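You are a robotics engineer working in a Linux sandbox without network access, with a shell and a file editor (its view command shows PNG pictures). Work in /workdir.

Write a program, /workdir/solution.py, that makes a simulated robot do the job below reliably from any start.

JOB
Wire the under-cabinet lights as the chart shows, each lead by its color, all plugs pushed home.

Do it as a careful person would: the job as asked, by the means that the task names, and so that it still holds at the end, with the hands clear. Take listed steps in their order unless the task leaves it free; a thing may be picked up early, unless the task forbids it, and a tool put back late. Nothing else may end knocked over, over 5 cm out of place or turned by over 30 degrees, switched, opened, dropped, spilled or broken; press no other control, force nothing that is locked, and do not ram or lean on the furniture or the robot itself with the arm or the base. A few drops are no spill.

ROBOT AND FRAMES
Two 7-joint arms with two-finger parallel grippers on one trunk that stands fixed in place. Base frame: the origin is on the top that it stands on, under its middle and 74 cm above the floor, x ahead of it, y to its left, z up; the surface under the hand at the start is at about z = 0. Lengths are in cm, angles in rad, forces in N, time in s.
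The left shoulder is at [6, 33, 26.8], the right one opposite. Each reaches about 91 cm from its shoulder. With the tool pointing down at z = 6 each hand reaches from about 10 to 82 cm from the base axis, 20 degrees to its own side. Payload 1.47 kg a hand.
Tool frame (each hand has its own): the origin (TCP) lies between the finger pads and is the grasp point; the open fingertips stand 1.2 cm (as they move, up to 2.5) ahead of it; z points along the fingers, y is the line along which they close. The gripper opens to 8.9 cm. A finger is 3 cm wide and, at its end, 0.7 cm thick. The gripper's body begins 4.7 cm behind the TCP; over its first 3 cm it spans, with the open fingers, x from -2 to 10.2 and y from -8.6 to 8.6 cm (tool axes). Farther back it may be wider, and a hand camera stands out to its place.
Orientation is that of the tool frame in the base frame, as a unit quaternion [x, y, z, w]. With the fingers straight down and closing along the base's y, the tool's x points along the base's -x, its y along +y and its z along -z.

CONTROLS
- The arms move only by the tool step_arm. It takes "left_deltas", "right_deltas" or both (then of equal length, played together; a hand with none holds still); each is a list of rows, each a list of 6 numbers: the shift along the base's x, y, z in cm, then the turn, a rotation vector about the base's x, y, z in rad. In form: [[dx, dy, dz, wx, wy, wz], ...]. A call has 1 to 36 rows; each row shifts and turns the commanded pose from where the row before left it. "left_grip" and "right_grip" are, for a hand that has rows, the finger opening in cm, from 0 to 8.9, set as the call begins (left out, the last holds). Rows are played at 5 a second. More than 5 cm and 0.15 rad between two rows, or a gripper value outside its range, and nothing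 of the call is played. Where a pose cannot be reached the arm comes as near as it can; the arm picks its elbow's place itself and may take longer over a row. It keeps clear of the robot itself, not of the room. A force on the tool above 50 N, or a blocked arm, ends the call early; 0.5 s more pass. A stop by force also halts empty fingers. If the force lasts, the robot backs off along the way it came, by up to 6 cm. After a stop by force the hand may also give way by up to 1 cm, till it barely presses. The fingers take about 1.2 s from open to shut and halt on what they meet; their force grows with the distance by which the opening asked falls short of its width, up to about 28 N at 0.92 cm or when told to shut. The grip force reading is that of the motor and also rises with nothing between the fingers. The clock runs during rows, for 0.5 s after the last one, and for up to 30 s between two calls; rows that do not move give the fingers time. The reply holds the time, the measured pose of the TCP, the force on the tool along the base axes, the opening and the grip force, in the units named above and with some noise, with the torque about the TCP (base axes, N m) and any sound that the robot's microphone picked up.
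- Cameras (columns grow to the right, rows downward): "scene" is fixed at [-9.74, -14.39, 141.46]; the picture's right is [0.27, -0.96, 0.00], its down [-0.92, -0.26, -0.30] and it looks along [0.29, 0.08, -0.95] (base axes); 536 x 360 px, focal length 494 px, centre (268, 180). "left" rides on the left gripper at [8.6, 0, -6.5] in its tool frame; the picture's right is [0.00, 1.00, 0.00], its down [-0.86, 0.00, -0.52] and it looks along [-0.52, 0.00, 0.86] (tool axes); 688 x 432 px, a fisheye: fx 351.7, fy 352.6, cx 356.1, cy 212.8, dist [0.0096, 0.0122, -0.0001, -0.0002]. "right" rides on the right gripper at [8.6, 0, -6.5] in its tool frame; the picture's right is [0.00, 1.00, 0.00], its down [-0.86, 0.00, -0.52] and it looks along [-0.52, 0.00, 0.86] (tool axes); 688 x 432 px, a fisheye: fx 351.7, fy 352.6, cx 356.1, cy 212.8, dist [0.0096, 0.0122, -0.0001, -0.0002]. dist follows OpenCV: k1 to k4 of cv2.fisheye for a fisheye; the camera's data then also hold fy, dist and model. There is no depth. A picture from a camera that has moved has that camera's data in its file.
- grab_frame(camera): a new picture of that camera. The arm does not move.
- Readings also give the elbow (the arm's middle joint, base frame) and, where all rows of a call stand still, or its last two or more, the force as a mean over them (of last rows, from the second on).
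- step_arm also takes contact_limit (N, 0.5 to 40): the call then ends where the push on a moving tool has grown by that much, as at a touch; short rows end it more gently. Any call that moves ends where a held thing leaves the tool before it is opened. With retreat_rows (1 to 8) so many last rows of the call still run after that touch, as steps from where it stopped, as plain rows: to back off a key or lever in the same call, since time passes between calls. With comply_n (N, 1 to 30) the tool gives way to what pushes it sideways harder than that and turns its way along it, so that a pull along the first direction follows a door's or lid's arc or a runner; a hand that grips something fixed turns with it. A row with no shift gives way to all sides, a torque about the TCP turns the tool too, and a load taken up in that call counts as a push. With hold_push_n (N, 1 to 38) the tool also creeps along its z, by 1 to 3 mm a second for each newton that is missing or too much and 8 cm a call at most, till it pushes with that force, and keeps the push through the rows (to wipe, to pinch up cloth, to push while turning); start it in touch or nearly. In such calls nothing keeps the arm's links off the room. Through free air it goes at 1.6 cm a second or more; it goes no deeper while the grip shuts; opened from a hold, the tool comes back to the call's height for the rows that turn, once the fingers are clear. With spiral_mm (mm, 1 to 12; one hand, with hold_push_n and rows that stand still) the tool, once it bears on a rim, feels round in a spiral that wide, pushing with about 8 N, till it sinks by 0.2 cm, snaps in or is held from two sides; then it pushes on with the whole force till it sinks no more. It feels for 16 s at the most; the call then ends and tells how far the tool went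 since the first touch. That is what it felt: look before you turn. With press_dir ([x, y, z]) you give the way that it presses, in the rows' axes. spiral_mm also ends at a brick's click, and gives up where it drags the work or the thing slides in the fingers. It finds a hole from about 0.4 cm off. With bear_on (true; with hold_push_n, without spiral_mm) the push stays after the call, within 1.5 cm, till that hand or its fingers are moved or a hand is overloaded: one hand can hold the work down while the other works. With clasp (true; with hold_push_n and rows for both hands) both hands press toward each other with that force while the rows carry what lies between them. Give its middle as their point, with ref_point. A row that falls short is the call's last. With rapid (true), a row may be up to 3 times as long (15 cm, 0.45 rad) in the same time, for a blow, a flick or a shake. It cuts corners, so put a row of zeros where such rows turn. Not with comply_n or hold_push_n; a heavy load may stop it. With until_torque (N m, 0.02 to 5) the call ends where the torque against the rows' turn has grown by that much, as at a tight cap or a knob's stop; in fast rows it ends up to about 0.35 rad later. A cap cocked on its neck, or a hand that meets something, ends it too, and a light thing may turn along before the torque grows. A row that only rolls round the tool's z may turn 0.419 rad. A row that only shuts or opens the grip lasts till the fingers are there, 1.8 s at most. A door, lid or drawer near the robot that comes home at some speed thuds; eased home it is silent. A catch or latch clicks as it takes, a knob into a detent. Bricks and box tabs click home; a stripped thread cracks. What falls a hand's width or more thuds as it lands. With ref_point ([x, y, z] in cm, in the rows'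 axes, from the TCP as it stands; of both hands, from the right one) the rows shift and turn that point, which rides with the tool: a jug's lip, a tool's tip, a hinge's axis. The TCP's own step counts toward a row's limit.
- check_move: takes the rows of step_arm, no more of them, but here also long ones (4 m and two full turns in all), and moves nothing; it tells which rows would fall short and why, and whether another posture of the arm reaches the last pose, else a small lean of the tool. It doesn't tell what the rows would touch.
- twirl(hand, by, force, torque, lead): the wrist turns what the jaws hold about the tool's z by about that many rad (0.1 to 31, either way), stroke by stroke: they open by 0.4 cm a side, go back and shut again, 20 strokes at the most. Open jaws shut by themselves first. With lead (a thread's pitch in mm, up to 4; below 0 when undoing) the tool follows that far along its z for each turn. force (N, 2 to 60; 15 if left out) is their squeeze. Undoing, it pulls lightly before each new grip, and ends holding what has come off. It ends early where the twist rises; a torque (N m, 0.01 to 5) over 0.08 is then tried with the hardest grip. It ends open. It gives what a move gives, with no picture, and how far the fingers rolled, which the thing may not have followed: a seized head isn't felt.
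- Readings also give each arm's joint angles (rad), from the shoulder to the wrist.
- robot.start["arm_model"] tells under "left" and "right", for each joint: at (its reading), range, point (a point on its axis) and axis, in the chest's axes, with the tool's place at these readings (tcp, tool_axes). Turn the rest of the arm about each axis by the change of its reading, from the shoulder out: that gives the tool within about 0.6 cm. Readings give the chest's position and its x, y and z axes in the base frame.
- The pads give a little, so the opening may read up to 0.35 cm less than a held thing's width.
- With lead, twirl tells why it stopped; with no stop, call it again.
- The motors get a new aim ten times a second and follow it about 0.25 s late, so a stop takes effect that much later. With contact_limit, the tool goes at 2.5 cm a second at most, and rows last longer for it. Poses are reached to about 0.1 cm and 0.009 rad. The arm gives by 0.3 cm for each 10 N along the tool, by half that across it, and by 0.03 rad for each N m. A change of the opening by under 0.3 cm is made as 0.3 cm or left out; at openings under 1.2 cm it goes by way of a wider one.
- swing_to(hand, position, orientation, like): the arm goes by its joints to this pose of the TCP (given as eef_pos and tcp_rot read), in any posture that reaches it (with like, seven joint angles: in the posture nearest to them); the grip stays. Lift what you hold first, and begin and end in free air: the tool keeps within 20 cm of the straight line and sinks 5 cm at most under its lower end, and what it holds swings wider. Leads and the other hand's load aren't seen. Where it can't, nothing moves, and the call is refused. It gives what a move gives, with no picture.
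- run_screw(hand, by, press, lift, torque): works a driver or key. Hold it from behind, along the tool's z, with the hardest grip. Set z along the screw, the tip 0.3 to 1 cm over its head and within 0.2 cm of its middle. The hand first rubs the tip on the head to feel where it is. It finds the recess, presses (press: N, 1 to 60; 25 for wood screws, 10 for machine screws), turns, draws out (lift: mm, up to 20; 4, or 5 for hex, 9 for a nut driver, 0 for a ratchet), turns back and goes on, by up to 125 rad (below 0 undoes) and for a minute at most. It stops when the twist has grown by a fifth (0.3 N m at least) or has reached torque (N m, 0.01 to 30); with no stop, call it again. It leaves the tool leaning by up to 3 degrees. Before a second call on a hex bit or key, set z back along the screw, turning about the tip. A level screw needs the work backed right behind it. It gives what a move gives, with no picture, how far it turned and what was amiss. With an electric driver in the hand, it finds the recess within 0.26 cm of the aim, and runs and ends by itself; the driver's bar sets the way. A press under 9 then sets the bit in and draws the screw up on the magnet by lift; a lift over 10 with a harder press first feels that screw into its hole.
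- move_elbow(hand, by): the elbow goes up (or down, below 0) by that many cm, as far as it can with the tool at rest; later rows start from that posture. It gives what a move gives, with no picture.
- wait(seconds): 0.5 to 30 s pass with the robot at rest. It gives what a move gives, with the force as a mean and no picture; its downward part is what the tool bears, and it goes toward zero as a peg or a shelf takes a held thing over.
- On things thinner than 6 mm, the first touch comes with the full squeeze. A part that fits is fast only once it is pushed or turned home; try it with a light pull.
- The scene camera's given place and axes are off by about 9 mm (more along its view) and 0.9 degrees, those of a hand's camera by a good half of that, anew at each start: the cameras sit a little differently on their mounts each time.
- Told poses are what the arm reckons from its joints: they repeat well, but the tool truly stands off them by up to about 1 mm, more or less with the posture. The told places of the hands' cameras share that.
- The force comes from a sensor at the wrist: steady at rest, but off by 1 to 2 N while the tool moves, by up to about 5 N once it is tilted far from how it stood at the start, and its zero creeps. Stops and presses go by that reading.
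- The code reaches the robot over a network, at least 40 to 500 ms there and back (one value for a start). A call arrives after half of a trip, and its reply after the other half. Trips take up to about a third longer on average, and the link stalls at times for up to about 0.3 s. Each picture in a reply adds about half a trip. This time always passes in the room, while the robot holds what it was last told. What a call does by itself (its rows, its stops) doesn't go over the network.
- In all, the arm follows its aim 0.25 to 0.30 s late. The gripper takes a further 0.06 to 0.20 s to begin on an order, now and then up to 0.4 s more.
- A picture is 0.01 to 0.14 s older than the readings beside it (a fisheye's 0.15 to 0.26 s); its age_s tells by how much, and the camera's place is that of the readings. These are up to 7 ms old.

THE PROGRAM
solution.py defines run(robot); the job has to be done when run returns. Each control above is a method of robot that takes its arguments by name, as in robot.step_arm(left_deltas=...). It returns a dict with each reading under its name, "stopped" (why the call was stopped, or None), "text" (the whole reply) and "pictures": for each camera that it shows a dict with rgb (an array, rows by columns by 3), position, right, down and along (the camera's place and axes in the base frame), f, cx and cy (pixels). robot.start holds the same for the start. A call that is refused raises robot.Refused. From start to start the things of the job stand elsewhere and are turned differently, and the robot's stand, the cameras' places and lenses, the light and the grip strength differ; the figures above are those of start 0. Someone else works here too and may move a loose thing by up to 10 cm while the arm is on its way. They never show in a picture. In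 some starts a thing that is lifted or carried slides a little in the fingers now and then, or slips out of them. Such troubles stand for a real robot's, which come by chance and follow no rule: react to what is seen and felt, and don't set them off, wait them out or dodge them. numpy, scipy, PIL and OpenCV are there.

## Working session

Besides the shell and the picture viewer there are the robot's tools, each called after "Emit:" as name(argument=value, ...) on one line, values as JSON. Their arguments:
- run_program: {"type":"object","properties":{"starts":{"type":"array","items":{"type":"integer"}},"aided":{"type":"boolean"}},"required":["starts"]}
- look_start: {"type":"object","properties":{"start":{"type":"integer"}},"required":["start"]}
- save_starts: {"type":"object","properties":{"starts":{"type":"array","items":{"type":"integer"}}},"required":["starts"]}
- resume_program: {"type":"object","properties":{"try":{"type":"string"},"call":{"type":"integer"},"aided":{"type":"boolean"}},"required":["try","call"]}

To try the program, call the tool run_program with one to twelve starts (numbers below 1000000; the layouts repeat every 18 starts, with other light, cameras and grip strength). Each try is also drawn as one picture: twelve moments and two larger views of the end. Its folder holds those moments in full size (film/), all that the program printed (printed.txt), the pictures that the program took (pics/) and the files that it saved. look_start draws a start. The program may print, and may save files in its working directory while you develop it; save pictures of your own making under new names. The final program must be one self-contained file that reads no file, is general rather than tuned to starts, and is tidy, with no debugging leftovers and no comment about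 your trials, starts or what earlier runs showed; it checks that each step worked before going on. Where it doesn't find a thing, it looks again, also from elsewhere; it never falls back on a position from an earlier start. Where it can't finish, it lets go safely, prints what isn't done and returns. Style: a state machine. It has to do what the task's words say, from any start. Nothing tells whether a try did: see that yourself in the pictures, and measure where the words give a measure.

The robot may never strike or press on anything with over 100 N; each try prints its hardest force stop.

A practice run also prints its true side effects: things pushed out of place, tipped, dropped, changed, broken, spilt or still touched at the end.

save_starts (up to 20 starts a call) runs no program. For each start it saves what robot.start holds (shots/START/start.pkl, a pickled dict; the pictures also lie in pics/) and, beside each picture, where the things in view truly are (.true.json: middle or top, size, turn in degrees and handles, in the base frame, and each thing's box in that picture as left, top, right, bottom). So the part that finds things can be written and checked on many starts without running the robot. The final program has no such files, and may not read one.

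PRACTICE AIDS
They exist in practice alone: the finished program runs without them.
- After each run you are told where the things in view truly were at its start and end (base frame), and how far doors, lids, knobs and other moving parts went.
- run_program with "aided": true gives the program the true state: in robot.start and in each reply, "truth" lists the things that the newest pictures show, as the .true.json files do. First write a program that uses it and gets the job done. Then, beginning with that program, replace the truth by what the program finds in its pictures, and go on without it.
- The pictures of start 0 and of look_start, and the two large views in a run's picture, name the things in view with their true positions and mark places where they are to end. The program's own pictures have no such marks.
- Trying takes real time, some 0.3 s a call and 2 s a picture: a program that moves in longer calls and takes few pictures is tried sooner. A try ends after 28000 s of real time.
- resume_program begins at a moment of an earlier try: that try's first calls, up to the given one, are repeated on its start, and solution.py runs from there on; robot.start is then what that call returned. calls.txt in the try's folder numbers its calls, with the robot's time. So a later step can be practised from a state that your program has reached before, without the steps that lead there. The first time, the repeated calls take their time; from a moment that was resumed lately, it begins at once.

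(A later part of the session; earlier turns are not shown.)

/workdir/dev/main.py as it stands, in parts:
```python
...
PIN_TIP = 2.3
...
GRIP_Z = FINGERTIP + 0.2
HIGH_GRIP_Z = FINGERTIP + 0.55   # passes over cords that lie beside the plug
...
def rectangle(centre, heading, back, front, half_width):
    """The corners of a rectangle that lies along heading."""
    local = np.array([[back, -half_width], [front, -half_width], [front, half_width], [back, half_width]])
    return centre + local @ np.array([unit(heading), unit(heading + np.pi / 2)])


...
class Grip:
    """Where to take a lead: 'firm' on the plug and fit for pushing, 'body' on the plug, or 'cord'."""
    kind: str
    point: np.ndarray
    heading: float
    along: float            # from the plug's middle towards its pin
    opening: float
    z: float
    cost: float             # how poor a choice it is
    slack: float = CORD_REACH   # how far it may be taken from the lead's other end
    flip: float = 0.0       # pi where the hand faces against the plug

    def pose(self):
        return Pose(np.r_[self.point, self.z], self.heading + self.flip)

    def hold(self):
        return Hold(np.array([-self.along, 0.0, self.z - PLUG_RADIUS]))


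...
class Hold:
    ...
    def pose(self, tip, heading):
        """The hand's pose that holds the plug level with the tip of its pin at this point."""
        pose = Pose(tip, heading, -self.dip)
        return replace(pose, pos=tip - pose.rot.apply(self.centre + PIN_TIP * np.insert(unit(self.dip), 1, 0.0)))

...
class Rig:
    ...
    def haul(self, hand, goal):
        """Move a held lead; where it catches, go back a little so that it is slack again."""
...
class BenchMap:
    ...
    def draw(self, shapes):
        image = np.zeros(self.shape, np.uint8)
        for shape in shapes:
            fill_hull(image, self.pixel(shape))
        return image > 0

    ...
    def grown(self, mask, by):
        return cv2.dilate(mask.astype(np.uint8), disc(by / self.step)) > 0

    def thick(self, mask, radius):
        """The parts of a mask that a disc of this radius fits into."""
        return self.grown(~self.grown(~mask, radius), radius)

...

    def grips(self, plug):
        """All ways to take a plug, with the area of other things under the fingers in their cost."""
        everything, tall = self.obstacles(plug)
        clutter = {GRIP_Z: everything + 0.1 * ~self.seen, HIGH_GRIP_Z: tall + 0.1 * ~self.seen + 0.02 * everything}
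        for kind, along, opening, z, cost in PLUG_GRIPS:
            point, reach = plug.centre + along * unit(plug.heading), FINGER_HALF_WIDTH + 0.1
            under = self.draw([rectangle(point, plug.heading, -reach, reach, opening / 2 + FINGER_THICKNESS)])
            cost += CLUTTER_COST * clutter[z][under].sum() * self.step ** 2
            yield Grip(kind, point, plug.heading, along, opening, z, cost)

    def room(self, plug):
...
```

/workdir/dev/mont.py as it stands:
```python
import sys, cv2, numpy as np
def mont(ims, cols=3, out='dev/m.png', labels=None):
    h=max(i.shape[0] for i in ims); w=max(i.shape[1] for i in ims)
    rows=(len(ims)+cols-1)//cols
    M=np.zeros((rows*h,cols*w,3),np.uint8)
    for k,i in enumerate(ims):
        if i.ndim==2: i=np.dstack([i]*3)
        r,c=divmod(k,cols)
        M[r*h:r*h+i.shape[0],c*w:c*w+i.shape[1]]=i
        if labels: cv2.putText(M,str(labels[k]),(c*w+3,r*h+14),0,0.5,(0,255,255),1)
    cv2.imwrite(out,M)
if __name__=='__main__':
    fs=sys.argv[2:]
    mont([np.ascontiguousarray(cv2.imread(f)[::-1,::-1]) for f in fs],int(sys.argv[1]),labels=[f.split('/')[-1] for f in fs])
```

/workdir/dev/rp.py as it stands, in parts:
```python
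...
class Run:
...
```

```bash
cd /workdir && sed -n 900,1450p dev/main.py; cat dev/cov.py
```

```text
def colour_share(view, colour, point):
    """How much each pixel looks like a lead of this colour (0 to 1), against the bench that shows beyond point."""
    column, row = view.project(point).astype(int)
    colours = cv2.GaussianBlur(log_colours(view.rgb), (0, 0), 0.7)
    contrast = colours - np.median(colours[row - 110:row - 10, column - 100:column + 100], axis=(0, 1))
    if colour == 'black':
        return np.clip(-contrast.mean(-1) / 0.9 - 0.1, 0, 1)
    lead = np.array(LEAD_CHROMA[colour], np.float32)
    share = (contrast[..., [0, 2]] - contrast[..., [1]]) @ lead / (lead @ lead)
    return np.clip(2 * share - (0.8 if colour == 'blue' else 0.1), 0, 1)


def find_hold(view, colour, expected):
    """How a plug sits in the fingers, by the edges along its outline. None if no plug of this colour shows there."""
    image = cv2.GaussianBlur(np.sqrt(view.rgb.astype(np.float32)), (0, 0), 0.7)
    share = colour_share(view, colour, view.tool.pos + view.tool.rot.apply(expected.centre))
    points, normals, weights, sides = held_outline(view.gap > 1.45)

    def step_across(layer, holds, width):
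        along, aside, up = np.concatenate([points - width * normals, points + width * normals]).T
        x, y, z, dip = holds.T[..., None]
        local = np.dstack([x + along * np.cos(dip) + up * np.sin(dip), y + aside,
                           z + along * np.sin(dip) - up * np.cos(dip)])
        pixels = view.project(view.tool.pos + local @ view.tool.rot.as_matrix().T).astype(np.float32)
        return np.subtract(*np.split(cv2.remap(layer, pixels, None, cv2.INTER_LINEAR), 2, axis=1))

    sight = (expected.centre - view.tool.rot.inv().apply(view.eye - view.tool.pos))[[0, 2]]
    x, z = sight / np.linalg.norm(sight)
    ways = np.array([[z, 0, -x, 0], [0, 1, 0, 0], [x, 0, z, 0], [0, 0, 0, 1]])    # across the sight line and along it
    best = likely = np.r_[expected.centre, expected.dip]
    for spans, steps in (((1.2, 0.06, 1.2, 0.525), (0.05, 0.12, 0.3, 0.075)),
                         ((0.06, 0.09, 0.4, 0.1), (0.02, 0.03, 0.08, 0.02)),
                         ((0.03, 0.02, 0.2, 0.05), (0.01, 0.02, 0.04, 0.01))):
        shifts = product(*(np.arange(-span, span + step / 2, step) for span, step in zip(spans, steps)))
        holds = best + np.array(list(shifts)) @ ways
        sharpness = np.linalg.norm(step_across(image, holds, 0.05), axis=-1) ** 0.7 @ weights
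        agreement = step_across(share, holds, 0.14) @ (weights * sides)
        index = np.argmax(sharpness + 2.5 * agreement - 0.4 * np.abs(holds - likely)[:, 2:].sum(1))
        best = holds[index]
    return Hold(best[:3] * [1, 0, 1], best[3]) if agreement[index] > HOLD_SCORE else None


# ---------------------------------------------------------------- the job

class Wiring:
    """The state machine. Each state does one step, checks it, and returns the next state."""

    def __init__(self, robot):
        self.rig = Rig(robot)
        self.board = None
        self.colours = None         # what the chart asks for, socket by socket
        self.sockets = []
        self.rounds = 0
        self.misses = 0             # surveys in a row that led to no grip
        self.loose = {}             # for each open socket, its plug as last seen
        self.failures = []          # where grips went wrong
        self.doubtful = []          # sockets whose plugs are to be pressed again
        self.hand = self.plug = self.socket = self.grip = self.hold = None
        self.holding = False
        self.pushes = 0
        self.trouble = None

    def run(self):
        state = self.get_ready
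        while state is not None:
            try:
                state = state()
            except self.rig.robot.Refused as refusal:
                self.trouble = f'a move was refused ({refusal})'
                state = None if state == self.finish else self.finish
        self.report()

    def give_up(self, trouble):
        self.trouble = trouble
        return self.finish

    def report(self):
        missing = [f'{socket.colour} in socket {number}' for number, socket in enumerate(self.sockets, 1)
                   if not socket.snapped]
        if self.sockets and not missing:
            print(f'All {len(self.sockets)} plugs are home.')
        else:
            print(f'Not done: {", ".join(missing) or "no lead is plugged in"}; {self.trouble}.')

    # -------- helpers

    @staticmethod
    def parked(hand):
        return Pose(np.array([30.0, 56.0 * SIDE[hand], 26.0]), 0.0)

    def reach(self, hand, pose):
        """Go to a pose in free air, or as near as the arm gets, with the other hand out of the way."""
        goals = {hand: pose}
        other = OTHER_HAND[hand]
        if not self.rig.is_at(other, self.parked(other), 2.0):
            goals[other] = self.parked(other)
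        self.rig.move(goals)

    def look_from(self, hand, pose):
        self.reach(hand, pose)
        return self.rig.look(hand)

    def look_with_both(self, target, spread, away, heading, tilt):
        aside = spread * np.r_[unit(heading + np.pi / 2), 0.0]
        goals = {hand: camera_on(target + side * aside, away, heading, tilt) for hand, side in SIDE.items()}
        if not self.rig.move(goals, tolerance=1.0):
            for hand, goal in goals.items():
                if not self.rig.is_at(hand, goal, 1.0):
                    self.rig.swing(hand, goal)
        return [self.rig.look(hand) for hand in SIDE]

    def look_forward(self, hand, target, away, tilt):
        """A picture of target from the robot's side, as square to the board as the wrist allows."""
        for turn in np.arange(np.pi, 2.0, -0.1):
            pose = camera_on(target, away, self.board.heading - SIDE[hand] * turn, tilt)
            if 0 < -SIDE[hand] * pose.twist(hand) < WRIST_RANGE:
                break
        return self.look_from(hand, pose)

    def overview(self, variant):
        """Both hands' pictures of the bench before the board; the variants look from different places."""
        back, spread, away = ((14, 17, 33), (20, 25, 36), (10, 12, 30), (24, 15, 42))[variant % 4]
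        return self.look_with_both(self.board.point(-back, 0.0, 0.0), spread, away, self.board.heading, 0.34)

    def bench_map(self, view, centre, half, step, z=PLUG_RADIUS, without=None):
        solids = [prism(self.board.outline(), 0.0, self.sockets[0].pos[2] + 1.6)]
        solids += [prism(socket.plug_outline(), socket.pos[2] - 0.8, socket.pos[2] + 0.7)
                   for socket in self.sockets if socket.filled and socket is not without]
        return BenchMap(view, centre, half, step, z, solids)

    def wide_map(self, view, y, half_width):
        """The map of the bench from the arms' feet to the board."""
        near, far = 9.0, self.board.middle[0] + 4
        return self.bench_map(view, ((near + far) / 2, y), ((far - near) / 2, half_width), 0.1)

    def open_sockets(self, colour):
        return [socket for socket in self.sockets if socket.colour == colour and not socket.filled]

    def hover(self, hand, point, heading, height):
        """The pose that shows point ahead of the fingers, raised where it would crowd the shoulder."""
        for height in height + np.arange(12):
            spot = point + (0.32 * height - CAMERA_MOUNT[0]) * unit(heading)
            pose = Pose(np.r_[spot, height + CAMERA_MOUNT[2]], heading)
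            if distance(pose.pos + WRIST_LENGTH * UP, np.r_[SHOULDER[hand], SHOULDER_Z]) > REACH[0]:
                break
        return pose

    def crowding(self, grip):
        """The area by which the knuckles would reach over the board, or over a seated plug and its stiff cord."""
        knuckles = rectangle(grip.point, grip.heading, -FINGER_HALF_WIDTH, FINGER_HALF_WIDTH,
                             grip.opening / 2 + KNUCKLE_THICKNESS).astype(np.float32)
        raised = [self.board.outline()] + [socket.plug_outline(2.7) for socket in self.sockets if socket.filled]
        return sum(cv2.intersectConvexConvex(knuckles, outline.astype(np.float32))[0] for outline in raised)

    def best_grip(self, plug, socket, hands):
        """The cheapest (hand, grip) for a plug, or None. Only a hand that reaches the socket has firm grips."""
        options = []
        for grip, hand in product(plug.map.grips(plug), hands):
            cost = grip.cost + 3.0 * self.crowding(grip)
            cost += 0.7 * sum(distance(grip.point, spot) < 1.0 for spot in self.failures) ** 2
            cost += 0.003 * sum(abs(distance(p, SHOULDER[hand]) - 38) for p in (grip.point, socket.pos[:2]))
            kind = 'body' if grip.kind == 'firm' else grip.kind
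            if can_reach(hand, grip.point, grip.heading):
                if can_reach(hand, socket.plug_centre(), socket.heading):
                    options.append((hand, replace(grip, cost=cost)))
                else:
                    options.append((hand, replace(grip, kind=kind, cost=cost + 1.0)))
            elif can_reach(hand, grip.point, grip.heading + np.pi):
                options.append((hand, replace(grip, kind=kind, flip=np.pi, cost=cost + 1.2)))
        return min(options, key=lambda option: option[1].cost, default=None)

    def covering(self, plug, socket):
        """The cost of the other loose plugs that this plug and its cord would come to lie over once it is home."""
        path = [socket.plug_centre(), socket.plug_centre() - 7 * unit(socket.heading),
                plug.centre - 14 * unit(plug.heading)]
        return sum(max(weight * np.clip((4.5 - distance_to_segment(other.centre, a, b)) / 2.5, 0, 1)
                       for weight, a, b in zip((1.5, 0.6), path, path[1:]))
                   for its_socket, other in self.loose.items() if its_socket is not socket)

    def choose(self, pairs):
        """Settle on the plug that is easiest to take and whose cord will cover the fewest others; whether any is."""
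        plans = []
        for socket, plug in pairs:
            option = self.best_grip(plug, socket, SIDE)
            if option is not None:
                cost = option[1].cost + 0.01 * distance(plug.centre, socket.pos[:2])
                plans.append((cost + self.covering(plug, socket), plug, socket, *option))
        if plans:
            _, self.plug, self.socket, self.hand, self.grip = min(plans, key=lambda plan: plan[0])
        return bool(plans)

    def free_place(self, start):
        """The pose in which to leave the held lead: plug in the open, facing the board. None if there is none."""
        grip, room = self.grip, self.plug.map.room(self.plug)
        anchors = [socket.pos[:2] for socket in self.sockets if socket.colour == self.plug.colour and socket.filled]
        ideal = self.socket.pos[:2] - 10 * unit(self.board.heading)
        takers = [hand for hand in SIDE if can_reach(hand, self.socket.plug_centre(), self.socket.heading)]
        places = []
        for travel, course in product(np.arange(0, 15 - min(grip.along, 0), 1.5), np.arange(24) * np.pi / 12):
            point = start + travel * unit(course)
            headings, doubt = self.board.heading + np.array([0.0, 0.8, -0.8, 1.6, -1.6]), 0.0
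            if grip.kind == 'cord':     # the plug trails behind the fingers once it is drawn far enough
                headings = [course + np.pi]
                doubt = (abs(wrap(course + np.pi - grip.heading)) + 0.4 * max(-grip.along - travel, 0)
                         + max(2.0 - room(point), 0) + 2.0 * max(self.board.depth(point) + 9.0, 0))
            for heading in headings:
                centre = point - grip.along * unit(heading)
                if (can_reach(self.hand, point, heading + grip.flip) and self.board.depth(centre) < -5.5
                        and all(distance(point, anchor) < grip.slack for anchor in anchors)):
                    clear = room(centre + np.linspace(PIN_TIP, -6.7, 10)[:, None] * unit(heading))
                    merit = (min(clear[:6].min(), 3.0) + min(clear.min(), 0.7) - 0.04 * distance(centre, ideal)
                             - 0.03 * travel - doubt - 0.4 * abs(wrap(heading - self.board.heading))
                             - 0.5 * sum(distance(point, spot) < 2.0 for spot in self.failures)
                             + 2.0 * any(can_reach(hand, centre - 2 * unit(heading), heading) for hand in takers))
                    places.append((merit, Pose(np.r_[point, GRIP_Z], heading + grip.flip)))
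        return max(places, key=lambda place: place[0], default=(0, None))[1]

    def holds_plug(self):
        return 1.0 < self.rig.gap(self.hand) < 1.8

    def close_on(self, pose):
        """Lower the open fingers to this pose and shut them; whether they hold what they were meant to."""
        self.rig.set_grip(self.hand, self.grip.opening)
        if self.rig.settle(self.hand, pose.at_height(pose.pos[2] + 3.8)) and self.rig.feel(self.hand, pose, 0.4):
            self.rig.set_grip(self.hand, 0.0)
            self.holding = 0.15 < self.rig.gap(self.hand) < 1.0 if self.grip.kind == 'cord' else self.holds_plug()
        return self.holding

    def held_colour(self, view):
        centre = view.tool.pos + view.tool.rot.apply(self.hold.centre)
        bench = self.bench_map(view, centre[:2], (7, 7), 0.1, centre[2])
        body = bench.draw([rectangle(centre[:2], view.tool.heading, -1.0, 1.0, 0.4)])
        return max(bench.masks, key=lambda colour: bench.masks[colour][body].sum())

    def before_socket(self, gap):
        """The pose that holds the tip of the pin so far before the socket."""
        tip = self.socket.pos + np.r_[-gap * unit(self.socket.heading), AIM_HIGH]
        return self.hold.pose(tip, self.socket.heading)

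    def draw_back(self):
        """Draw the held plug straight away from its socket; whether it came clear."""
        self.rig.move({self.hand: self.rig.pose(self.hand).advanced(-2.5)}, PULL_FORCE, 0.25)
        return self.board.depth(self.rig.pose(self.hand).pos) < self.board.depth(self.before_socket(0.3).pos)

    def let_go(self):
        """Open the fingers and draw them out gently, giving way to a cord that hangs on them."""
        self.rig.set_grip(self.hand, max(self.rig.gap(self.hand) + 1.2, self.grip.opening))
        self.holding = False
        pose = self.rig.pose(self.hand)
        self.rig.feel(self.hand, pose.at_height(pose.pos[2] + 2.5))
        self.rig.set_grip(self.hand, 4.5)
        for _ in range(4):
            if self.rig.feel(self.hand, self.rig.pose(self.hand).at_height(CARRY_Z + 3)):
                break
            pose, tug = self.rig.pose(self.hand), self.rig.force(self.hand)
            self.rig.feel(self.hand, replace(pose, pos=pose.pos + np.r_[1.5 * unit(angle_of(tug)), 0.0]))

    def looks_home(self, view, socket):
        """Whether a plug of the right colour shows at the socket, with its body ending where it does when home."""
        bench = self.bench_map(view, socket.plug_centre(), (8, 8), 0.05, socket.pos[2] + 0.5, without=socket)
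        along, aside = np.meshgrid([0.0, -0.3, -0.6, -0.9, -BODY_HALF - 0.35], np.arange(-0.9, 0.91, 0.05))
        points = socket.plug_centre() + np.dstack([along, aside]) @ [unit(socket.heading + a) for a in (0, np.pi / 2)]
        *body, sleeve = 0.05 * bench.lookup(bench.masks[socket.colour].astype(np.float32), points).sum(0)
        return min(body) > PLUG_RADIUS and 0.2 < sleeve < 0.75 * max(body)

    # -------- states: getting to know the work

    def get_ready(self):
        for hand in SIDE:
            self.rig.set_grip(hand, WIDE_OPEN)
        arrived = [self.rig.swing(hand, self.parked(hand)) for hand in SIDE]
        for hand, there in zip(SIDE, arrived):
            if not there and not self.rig.swing(hand, self.parked(hand)):
                return self.give_up(f'the {hand} arm is blocked')
        return self.locate_board

    def locate_board(self):
        for x, spread, away in ((31, 22, 46), (38, 18, 44), (25, 26, 48)):
            self.board = find_board(self.look_with_both(np.array([x, 0.0, 0.0]), spread, away, 0.0, 0.2))
            if self.board is not None:
                return self.calibrate_cameras
        return self.give_up('the board is not to be seen')

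    def calibrate_cameras(self):
        for (hand, side), left in product(SIDE.items(), (18, 8, 26)):
            if self.rig.mounts.get(hand) is None:
                anchor = self.board.point(0.0, side * left, 3.0)
                views = [self.look_from(hand, camera_on(anchor, away, self.board.heading - side * turn, tilt,
                                                        side * roll))
                         for away, turn, tilt, roll in CALIBRATION_VIEWS]
                self.rig.mounts[hand] = calibrate(views, anchor)
        if any(mount is None for mount in self.rig.mounts.values()):
            return self.give_up('the cameras could not be calibrated')
        return self.study_chart

    def study_chart(self):
        hand = 'left' if self.board.middle[1] < 0 else 'right'
        for left, z, away in ((0, 14, 38), (0, 17, 32), (-5, 12, 42), (5, 18, 42)):
            view = self.look_forward(hand, self.board.point(25.0, SIDE[hand] * left, z), away, 1.1)
            self.colours = read_chart(view, self.board)
            if self.colours is not None:
                return self.locate_sockets
        return self.give_up('the chart could not be read')

    def locate_sockets(self):
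        views = []
        for away, tilt, offset in ((18, 1.0, 0.0), (15, 0.95, 0.04), (21, 1.1, -0.04)):
            for (hand, side), share in product(SIDE.items(), (0.03, 0.16, 0.29, 0.42)):
                target = self.board.point(0.0, side * (share + offset) * self.board.length, 3.5)
                views.append(self.look_forward(hand, target, away, tilt))
            front = find_front(views, self.board)
            holes = front and find_holes(views, *front, len(self.colours))
            if holes:
                self.board = front[0]
                self.sockets = [Socket(hole, self.board.heading, colour) for hole, colour in zip(holes, self.colours)]
                return self.survey
        return self.give_up('the sockets that the chart shows were not found')

    # -------- states: one plug

    def survey(self):
        """Find the loose plugs and choose the next one."""
        if self.rig.popped or all(socket.filled for socket in self.sockets):
            return self.inspect
        self.rounds += 1
        if self.rounds > MAX_ROUNDS or self.misses > MAX_MISSES:
            return self.give_up('the plugs that are left could not be found or taken')
        maps = [self.wide_map(view, view.eye[1], 42) for view in self.overview(self.misses)]
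        self.misses += 1
        self.loose = {}
        for colour in dict.fromkeys(socket.colour for socket in self.sockets if not socket.filled):
            sockets = self.open_sockets(colour)
            plugs = distinct(plug for bench in maps for plug in bench.find_plugs(colour)
                             if abs(self.board.left(plug.centre)) < self.board.length / 2 + 17)[:len(sockets)]
            if len(plugs) < len(sockets):
                sockets = [min(sockets, key=lambda s: distance(s.pos[:2], plug.centre)) for plug in plugs]
            self.loose.update(zip(sockets, sorted(plugs, key=lambda plug: -self.board.left(plug.centre))))
        if self.choose(self.loose.items()) and self.grip.cost < POOR_GRIP:
            return self.approach
        return self.survey if self.misses < 2 else self.map_cords

    def map_cords(self):
        """With the plugs hidden or hemmed in, see whether one is better drawn out by its cord."""
        cords = CordMap([self.wide_map(view, self.board.middle[1], self.board.length / 2 + 17)
                         for variant in (1, 2, 3) for view in self.overview(variant)])
        ends = [(socket, replace(plug, map=cords)) for socket, plug in self.loose.items()]
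        for socket, mate in permutations(self.sockets, 2):
            if socket.colour == mate.colour and not socket.filled and socket not in self.loose:
                end = cords.far_end(socket.colour, self.loose[mate].centre if mate in self.loose else mate.pos[:2])
                ends.append((socket, Plug(socket.colour, end, socket.heading, 0.0, cords)))
        if not self.choose([*self.loose.items(), *ends]):
            return self.survey
        if self.grip.kind != 'cord':
            return self.approach
        self.reach(self.hand, self.grip.pose().at_height(CARRY_Z + 7))
        return self.grasp

    def approach(self):
        """Look at the plug from close by, following it if it has moved, and settle the grip."""
        plug = self.plug
        for _ in range(3):
            point = (plug.centre + self.grip.point) / 2
            height = 16 + distance(plug.centre, self.grip.point)
            view = self.look_from(self.hand, self.hover(self.hand, point, self.grip.pose().heading, height))
            sightings = self.bench_map(view, point, (12, 12), 0.06).find_plugs(plug.colour)
            seen = min(sightings, key=lambda sighting: distance(sighting.centre, plug.centre), default=None)
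            option = seen and distance(seen.centre, plug.centre) < 3 and self.best_grip(seen, self.socket, [self.hand])
            if not option:
                break
            if option[1].cost > max(POOR_GRIP, self.grip.cost + 1.0):
                self.loose[self.socket] = seen
                return self.map_cords
            self.grip = option[1]
            if distance(seen.centre, plug.centre) < 1.2 and abs(wrap(seen.heading - plug.heading)) < 0.5:
                return self.grasp
            plug = seen
        self.failures.append(self.grip.point)
        return self.survey

    def grasp(self):
        if not self.close_on(self.grip.pose()):
            self.failures.append(self.grip.point)
            self.let_go()
            return self.survey
        self.hold, self.pushes, self.misses = self.grip.hold(), 0, 0
        return self.carry if self.grip.kind == 'firm' else self.pull_clear

    def carry(self):
        """Bring the plug before its socket and see how it sits in the fingers."""
        if all(self.rig.haul(self.hand, pose.at_height(CARRY_Z)) and self.holds_plug()
               for pose in (self.rig.pose(self.hand), self.before_socket(3.0))):
            view = self.rig.look(self.hand)
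            self.hold = find_hold(view, self.plug.colour, self.grip.hold())
            if self.hold and self.hold.fit_for_pushing() and self.held_colour(view) == self.socket.colour:
                return self.push_home
        self.failures.append(self.grip.point)
        return self.put_down

    def push_home(self):
        """Push until the plug snaps in; if it does not, draw it back and look at it again."""
        self.pushes += 1
        if not (self.rig.feel(self.hand, self.before_socket(2.5))
                and self.rig.settle(self.hand, self.before_socket(0.45)) and self.holds_plug()):
            return self.put_down
        push = self.rig.feel_for_hole if self.pushes == 3 else self.rig.push
        push(self.hand, self.socket.heading)
        self.socket.snapped = self.rig.heard('snap')
        if not self.socket.snapped and self.draw_back() and self.holds_plug():
            return self.carry if self.pushes < 3 else self.put_down
        self.socket.filled, self.socket.jolts, self.socket.presses = True, self.rig.jolts, 0
        self.let_go()
        return self.survey if self.socket.snapped else self.press

    def pull_clear(self):
        """Draw the plug lengthwise from under whatever lies on it."""
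        pose = self.rig.pose(self.hand)
        away = np.sign(self.grip.along) * 3.0 * unit(self.grip.heading)
        if self.board.depth(pose.pos[:2] + away) < -3.0:
            self.rig.haul(self.hand, replace(pose, pos=pose.pos + np.r_[away, 0.3]))
        return self.put_down

    def put_down(self):
        """Lay the plug in a free place, to be taken afresh."""
        if self.rig.gap(self.hand) > 0.15:
            pose = self.rig.pose(self.hand)
            if self.board.depth(pose.pos) > -5.5:
                back = (self.board.depth(pose.pos) + 5.5) * np.r_[unit(self.board.heading), 0.0]
                self.rig.feel(self.hand, replace(pose, pos=pose.pos - back))
            pose = self.rig.pose(self.hand)
            place, height = self.free_place(pose.pos[:2]), max(pose.pos[2], CARRY_Z - 1.5)
            if place is None:
                self.failures.append(self.grip.point)
            elif not all(self.rig.haul(self.hand, goal.at_height(height)) for goal in (pose, place)):
                self.failures += [self.grip.point, place.pos[:2]]
            self.rig.feel(self.hand, self.rig.pose(self.hand).at_height(min(self.grip.z, HIGH_GRIP_Z) + 0.1), 0.4)
        self.let_go()
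        return self.survey

    # -------- states: the end

    def inspect(self):
        """Find the plugs that do not look home and, once all are in, those that a jolt may have loosened."""
        self.rounds += 1
        if self.rounds > 2 * MAX_ROUNDS:
            return self.give_up('the plugs keep coming out')
        if self.rig.popped:
            self.rig.popped = False
            for socket in self.sockets:
                socket.presses = 0
        views = self.overview(2)
        complete = all(socket.filled for socket in self.sockets)
        for socket in self.sockets:
            if socket.filled and socket.presses < 2:
                view = min(views, key=lambda view: distance(view.eye, socket.pos))
                loosened = complete and (socket.jolts < self.rig.jolts or not socket.snapped)
                if loosened or not self.looks_home(view, socket):
                    self.doubtful.append(socket)
        if self.doubtful:
            return self.next_doubtful
        if not complete:
            return self.survey
        return self.finish if all(socket.snapped for socket in self.sockets) else self.give_up('it does not snap in')

    def next_doubtful(self):
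        if not self.doubtful:
            return self.inspect
        self.socket = self.doubtful.pop(0)
        self.hand = min(SIDE, key=lambda hand: distance(SHOULDER[hand], self.socket.pos[:2]))
        return self.press

    def press(self):
        """Take a plug where it stands in its socket and push it home; a socket that holds none is open again."""
        socket = self.socket
        socket.presses += 1
        self.grip = Grip('firm', socket.plug_centre() - 1.3 * unit(socket.heading), socket.heading, -1.3, OPENING,
                         socket.pos[2] + FINGERTIP - 0.4, 0.0)
        self.reach(self.hand, self.grip.pose().at_height(CARRY_Z + 3))
        if self.close_on(self.grip.pose()):
            self.rig.push(self.hand, socket.heading)
            socket.snapped |= self.rig.heard('snap')
            socket.jolts = self.rig.jolts
        elif self.rig.gap(self.hand) < 1.0:
            socket.filled = socket.snapped = False
        self.let_go()
        return self.next_doubtful

    def finish(self):
        if self.holding:
            self.rig.feel(self.hand, self.rig.pose(self.hand).at_height(self.grip.z + 0.1), 0.4)
            self.let_go()
        self.rig.move({hand: self.parked(hand) for hand in SIDE})
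        return None


def run(robot):
    Wiring(robot).run()
import sys; sys.path.insert(0,'/workdir/dev')
from rp import *
from multiprocessing import Pool
def area(m,plug):
    foreign=m.thick(m.leads&~m.masks[plug.colour],0.12)
    top=m.draw([rectangle(plug.centre,plug.heading,0.0,PIN_TIP,0.3)])
    return (foreign&m.grown(foreign&top,1.7)).sum()*m.step**2
def one(d):
    cv2.setNumThreads(1); r=Run(d); out=[]
    for i in r.idx('approach'):
        if r.states[i][4]!='grasp' or r.states[i+1][4]!='carry': continue
        w=r.wiring(i); v=r.views(i)[-1]; g=w.grip; c=g.point-g.along*unit(g.heading)
        m=w.bench_map(v,c,(6,6),0.06); p=Plug(w.plug.colour,c,g.heading,1,m); a=area(m,p)
        im=None
        if a>0.15:
            V=r.views(i+2); im=np.hstack([show_map(v,m,[p],[],1,False)[0][20:180,20:180],cv2.resize(bgr(V[0]),(255,160)) if V else np.zeros((160,255,3),np.uint8)])
            cv2.putText(im,f'{d[:3]}/{d[9:]} {i} {a:.2f}',(2,12),0,.45,(255,255,255),1)
        out.append((a,d,i,im))
    return out
if __name__=='__main__':
    ds=[d for d in sorted(os.listdir('/workdir/runs')) if d[:3]>='020' and os.path.exists(f'/workdir/runs/{d}/log.pkl')]
    with Pool(2) as p: R=sorted(sum(p.map(one,ds,1),[]),key=lambda x:-x[0])
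    print(len(R),[(t,sum(x[0]>t for x in R)) for t in (0,.2,.4,.6,.8,1.0,1.4)])
    ims=[x[3] for x in R[:27] if x[3] is not None]; ims+=[ims[0]*0]*(-len(ims)%3)
    cv2.imwrite('/tmp/m.png',np.vstack([np.hstack(ims[k:k+3]) for k in range(0,len(ims),3)]))
```

```bash
cd /workdir && cp dev/main.py dev/main_v027.py && python - <<'EOF'
p='dev/main.py'; s=open(p).read()
def rep(a,b):
    global s
    assert s.count(a)==1,(a,s.count(a))
    s=s.replace(a,b)
rep("""    flip: float = 0.0       # pi where the hand faces against the plug
""","""    flip: float = 0.0       # pi where the hand faces against the plug
    covered: bool = False   # whether another lead lies across the plug's nose, to be scooped up by a lift
""")
rep("""        clutter = {GRIP_Z: everything + 0.1 * ~self.seen, HIGH_GRIP_Z: tall + 0.1 * ~self.seen + 0.02 * everything}
""","""        clutter = {GRIP_Z: everything + 0.1 * ~self.seen, HIGH_GRIP_Z: tall + 0.1 * ~self.seen + 0.02 * everything}
        covered = self.covered(plug)
""")
rep("""            yield Grip(kind, point, plug.heading, along, opening, z, cost)
""","""            yield Grip(kind, point, plug.heading, along, opening, z, cost, covered=covered)
""")
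rep("""    def grips(self, plug):
        \"\"\"All ways to take a plug, with""","""    def covered(self, plug):
        \"\"\"Whether a lead of another colour runs over the front half of a plug.\"\"\"
        foreign = self.thick(self.leads & ~self.masks[plug.colour], 0.12)
        nose = self.draw([rectangle(plug.centre, plug.heading, 0.0, PIN_TIP, 0.3)])
        return (foreign & self.grown(foreign & nose, 1.7)).sum() * self.step ** 2 > 0.85

    def grips(self, plug):
        \"\"\"All ways to take a plug, with""")
rep("""        return self.carry if self.grip.kind == 'firm' else self.pull_clear
""","""        return self.carry if self.grip.kind == 'firm' and not self.grip.covered else self.pull_clear
""")
rep("""            self.rig.haul(self.hand, replace(pose, pos=pose.pos + np.r_[away, 0.3]))
        return self.put_down
""","""            self.rig.haul(self.hand, replace(pose, pos=pose.pos + np.r_[away, 0.3]))
        return self.carry if self.grip.kind == 'firm' else self.put_down
""")
open(p,'w').write(s)
EOF
diff dev/main_v027.py dev/main.py; cat dev/mkres.py; cat dev/appendix.py; python dev/mkres.py 028_start317 62
```

```text
222a223
>     covered: bool = False   # whether another lead lies across the plug's nose, to be scooped up by a lift
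790a792,797
>     def covered(self, plug):
>         """Whether a lead of another colour runs over the front half of a plug."""
>         foreign = self.thick(self.leads & ~self.masks[plug.colour], 0.12)
>         nose = self.draw([rectangle(plug.centre, plug.heading, 0.0, PIN_TIP, 0.3)])
>         return (foreign & self.grown(foreign & nose, 1.7)).sum() * self.step ** 2 > 0.85
> 
794a802
>         covered = self.covered(plug)
799c807
<             yield Grip(kind, point, plug.heading, along, opening, z, cost)
---
>             yield Grip(kind, point, plug.heading, along, opening, z, cost, covered=covered)
1286c1294
<         return self.carry if self.grip.kind == 'firm' else self.pull_clear
---
>         return self.carry if self.grip.kind == 'firm' and not self.grip.covered else self.pull_clear
1320c1328
<         return self.put_down
---
>         return self.carry if self.grip.kind == 'firm' else self.put_down
"mkres.py run state [extra.py]: solution.py that goes on with survey after that state, with the recorder"
import sys; sys.path.insert(0,'dev')
from rp import *
r=Run(sys.argv[1]); i=int(sys.argv[2]); w=r.wiring(i)
A=lambda a:f'np.array({np.asarray(a).tolist()})'
src=f'''
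def _ready(w):
    w.rig.mounts={{'left':{A(r.mounts['left'])},'right':{A(r.mounts['right'])}}}
    w.board=Board({A(w.board.middle)},{w.board.heading},{w.board.length})
    w.sockets=[{','.join(f"Socket({A(s.pos)},{s.heading},{s.colour!r},{s.filled},{s.filled})" for s in w.sockets)}]
    return w.survey
Wiring.get_ready=_ready
'''
open('solution.py','w').write(open('dev/main.py').read()+open('dev/appendix.py').read()+src+(open(sys.argv[3]).read() if len(sys.argv)>3 else ''))
print('resume at call',r.states[i][3])


# ======== development harness (not part of the final program) ========
import pickle as _pickle, time as _time, traceback as _tb
np.set_printoptions(precision=2, suppress=True, linewidth=200)
_LOG = []
MAX_ROUNDS = 40
class _Rec:
    def __init__(s, robot):
        s._r = robot; s.start = robot.start; s.Refused = robot.Refused; s.n = 0
    def __getattr__(s, name):
        f = getattr(s._r, name)
        def call(**kw):
            s.n += 1
            try: r = f(**kw)
            except s.Refused as e:
                _LOG.append(('refused', s.n, name, str(e))); print('   refused', name, str(e)[:150]); raise
            q = {k: v for k, v in r.items() if k != 'pictures'}
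            q['pictures'] = {c: {k: v for k, v in p.items() if k != 'rgb'} for c, p in (r.get('pictures') or {}).items()}
            _LOG.append(('call', s.n, name, kw, q))
            return r
        return call
_STATES = 'get_ready locate_board calibrate_cameras study_chart locate_sockets survey map_cords approach grasp carry push_home pull_clear put_down inspect press finish'.split()
def _snapshot(w):
    d = dict(w.__dict__); d.pop('rig'); d.pop('loose'); d['mounts'] = dict(w.rig.mounts)
    def plain(o):
        if hasattr(o, '__dataclass_fields__'): return {k: plain(v) for k, v in o.__dict__.items() if k != 'map'}
        if isinstance(o, (list, tuple)): return [plain(v) for v in o]
        if isinstance(o, dict): return {k: plain(v) for k, v in o.items()}
        return o
    return plain(d)
def _wrap(name):
    f = getattr(Wiring, name)
    def g(self):
        n0 = self.rig.robot.n; t = _time.process_time()
        nxt = f(self)
        _LOG.append(('state', name, n0, self.rig.robot.n, nxt.__name__ if nxt else None, _snapshot(self), _time.process_time() - t))
        return nxt
    g.__name__ = name
    setattr(Wiring, name, g)
for _n in _STATES:
    if hasattr(Wiring, _n): _wrap(_n)
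def run(robot):
    try:
        Wiring(_Rec(robot)).run()
    except Exception:
        print(_tb.format_exc()[-900:])
    finally:
        _pickle.dump(_LOG, open('log.pkl', 'wb'))
        print(''.join({'survey': ' S', 'map_cords': 'M', 'approach': 'a', 'grasp': 'g', 'carry': 'c', 'push_home': 'P', 'pull_clear': 'L', 'put_down': 'D', 'inspect': ' I', 'press': 'R'}.get(e[1], '.') for e in _LOG if e[0] == 'state'))
resume at call 294
```

Emit:
resume_program(try="028_start317", call=294, aided=true)

```text
start 317: the program ran to its end; ended at 911 s after 119 calls; force stops 0; side effects: none; picture: runs/029_start317/film.png
truly, at the start (base frame, cm): yellow lead middle [23.7, 31.9, 0.3]; yellow plug middle [35.3, 29.7, 0.6], turned -115.0 degrees; yellow plug middle [32.7, 24.3, 0.6], turned -115.0 degrees; black lead middle [24.4, 17.9, 0.3]; black plug middle [36.1, 18.7, 0.6], turned -101.0 degrees; black plug middle [35.0, 12.8, 0.6], turned -101.0 degrees; red lead middle [22.0, -2.9, 0.3]; red plug middle [29.4, 6.3, 0.6], turned -53.0 degrees; red plug middle [32.9, 1.5, 0.6], turned -53.0 degrees; blue lead middle [20.2, -13.4, 0.3]; blue plug middle [33.4, -13.3, 0.6], turned -96.0 degrees; blue plug middle [29.1, -16.8, 0.6], turned -84.0 degrees; green lead middle [22.5, -23.2, 0.3]; green plug middle [33.2, -26.8, 0.6], turned -123.0 degrees; green plug middle [30.8, -32.2, 0.6], turned -127.0 degrees; wiring chart middle [70.9, 2.0, 13.3], turned -90.0 degrees
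truly, at the end (base frame, cm): yellow lead middle [31.5, 22.3, 1.7]; yellow plug middle [41.1, 34.5, 3.2], turned -90.0 degrees; yellow plug middle [41.1, 10.1, 3.2], turned -91.0 degrees; black lead middle [30.0, 20.2, 1.4]; black plug middle [41.1, 24.5, 3.2], turned -91.0 degrees; black plug middle [41.1, 14.3, 3.2], turned -91.0 degrees; red lead middle [29.9, -3.0, 1.5]; red plug middle [41.1, 1.7, 3.2], turned -90.0 degrees; red plug middle [41.1, -8.0, 3.2], turned -90.0 degrees; blue lead middle [31.2, -5.5, 1.9]; blue plug middle [41.1, 5.9, 3.2], turned -90.0 degrees; blue plug middle [41.1, -16.9, 3.2], turned -90.0 degrees; green lead middle [29.9, -25.6, 1.5]; green plug middle [41.1, -21.1, 3.2], turned -90.0 degrees; green plug middle [41.1, -30.5, 3.2], turned -90.0 degrees; bumper holder middle [17.0, 87.2, 0.8], turned 0.0 degrees
All 10 plugs are home.
 SagLcP S IRRRRRRRRR I.
```

```bash
cd /workdir && python - <<'EOF'
import sys; sys.path.insert(0,'dev')
from rp import *
for d,i in (('021_start228',44),('020_start210',60)):
    r=Run(d)
    print(d,[(k,r.states[k][1],r.states[k][3]) for k in range(i-3,i+6)])
EOF
```

```text
021_start228 [(41, 'approach', 196), (42, 'grasp', 201), (43, 'carry', 204), (44, 'push_home', 211), (45, 'survey', 214), (46, 'approach', 216), (47, 'grasp', 221), (48, 'carry', 224), (49, 'push_home', 231)]
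020_start210 [(57, 'approach', 253), (58, 'grasp', 258), (59, 'carry', 261), (60, 'push_home', 269), (61, 'survey', 272), (62, 'approach', 274), (63, 'grasp', 279), (64, 'carry', 282), (65, 'push_home', 289)]
```

```bash
cd /workdir && python dev/mkres.py 021_start228 44
```

```text
resume at call 211
```

Emit:
resume_program(try="021_start228", call=211, aided=true)

```text
start 228: the program ran to its end; ended at 1015 s after 166 calls; force stops 0; side effects: none; picture: runs/030_start228/film.png
truly, at the start (base frame, cm): yellow lead middle [23.8, 35.8, 0.3]; yellow plug middle [35.0, 32.4, 0.6], turned -122.0 degrees; yellow plug middle [31.9, 27.3, 0.6], turned -122.0 degrees; black lead middle [20.2, 7.3, 0.6]; black plug middle [28.4, 15.9, 0.6], turned -57.0 degrees; black plug middle [31.4, 10.6, 0.7], turned -59.0 degrees; red lead middle [26.3, 5.9, 0.4]; red plug middle [37.8, 3.6, 0.6], turned -115.0 degrees; red plug middle [35.3, -1.8, 0.6], turned -116.0 degrees; blue lead middle [18.7, -6.7, 0.3]; blue plug middle [30.5, -6.0, 0.6], turned -101.0 degrees; blue plug middle [29.3, -11.9, 0.6], turned -101.0 degrees; green lead middle [25.7, -25.0, 0.3]; green plug middle [37.2, -22.7, 0.6], turned -94.0 degrees; green plug middle [36.9, -28.7, 0.6], turned -94.0 degrees; wiring chart middle [70.9, 2.0, 13.3], turned -90.0 degrees
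truly, at the end (base frame, cm): yellow lead middle [31.5, 22.3, 1.9]; yellow plug middle [41.1, 34.5, 3.2], turned -89.0 degrees; yellow plug middle [41.1, 10.1, 3.2], turned -90.0 degrees; black lead middle [30.1, 18.0, 1.5]; black plug middle [41.1, 24.5, 3.2], turned -90.0 degrees; black plug middle [41.1, 14.3, 3.2], turned -90.0 degrees; red lead middle [29.9, -3.5, 1.6]; red plug middle [41.1, 1.7, 3.3], turned -90.0 degrees; red plug middle [41.1, -8.0, 3.2], turned -90.0 degrees; blue lead middle [31.2, -5.4, 1.8]; blue plug middle [41.1, 5.9, 3.2], turned -90.0 degrees; blue plug middle [41.1, -16.9, 3.2], turned -90.0 degrees; green lead middle [29.9, -25.7, 1.5]; green plug middle [41.1, -21.1, 3.2], turned -90.0 degrees; green plug middle [41.1, -30.5, 3.2], turned -90.0 degrees; bumper holder middle [17.0, 87.2, 0.8], turned 0.0 degrees
All 10 plugs are home.
 SagLcP S SMgLD SagcP S IRRRRRRRRR I.
```

```bash
cd /workdir && awk 'length>120' dev/main.py; python -m pyflakes dev/main.py 2>&1 | head; grep -n -i -E "trial|start [0-9]|debug|truth|open\(|pickle" dev/main.py; cp dev/main.py dev/main_v031.py; cp dev/main.py solution.py; python -c "import solution"
```

```text
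python3.13: No module named pyflakes
```

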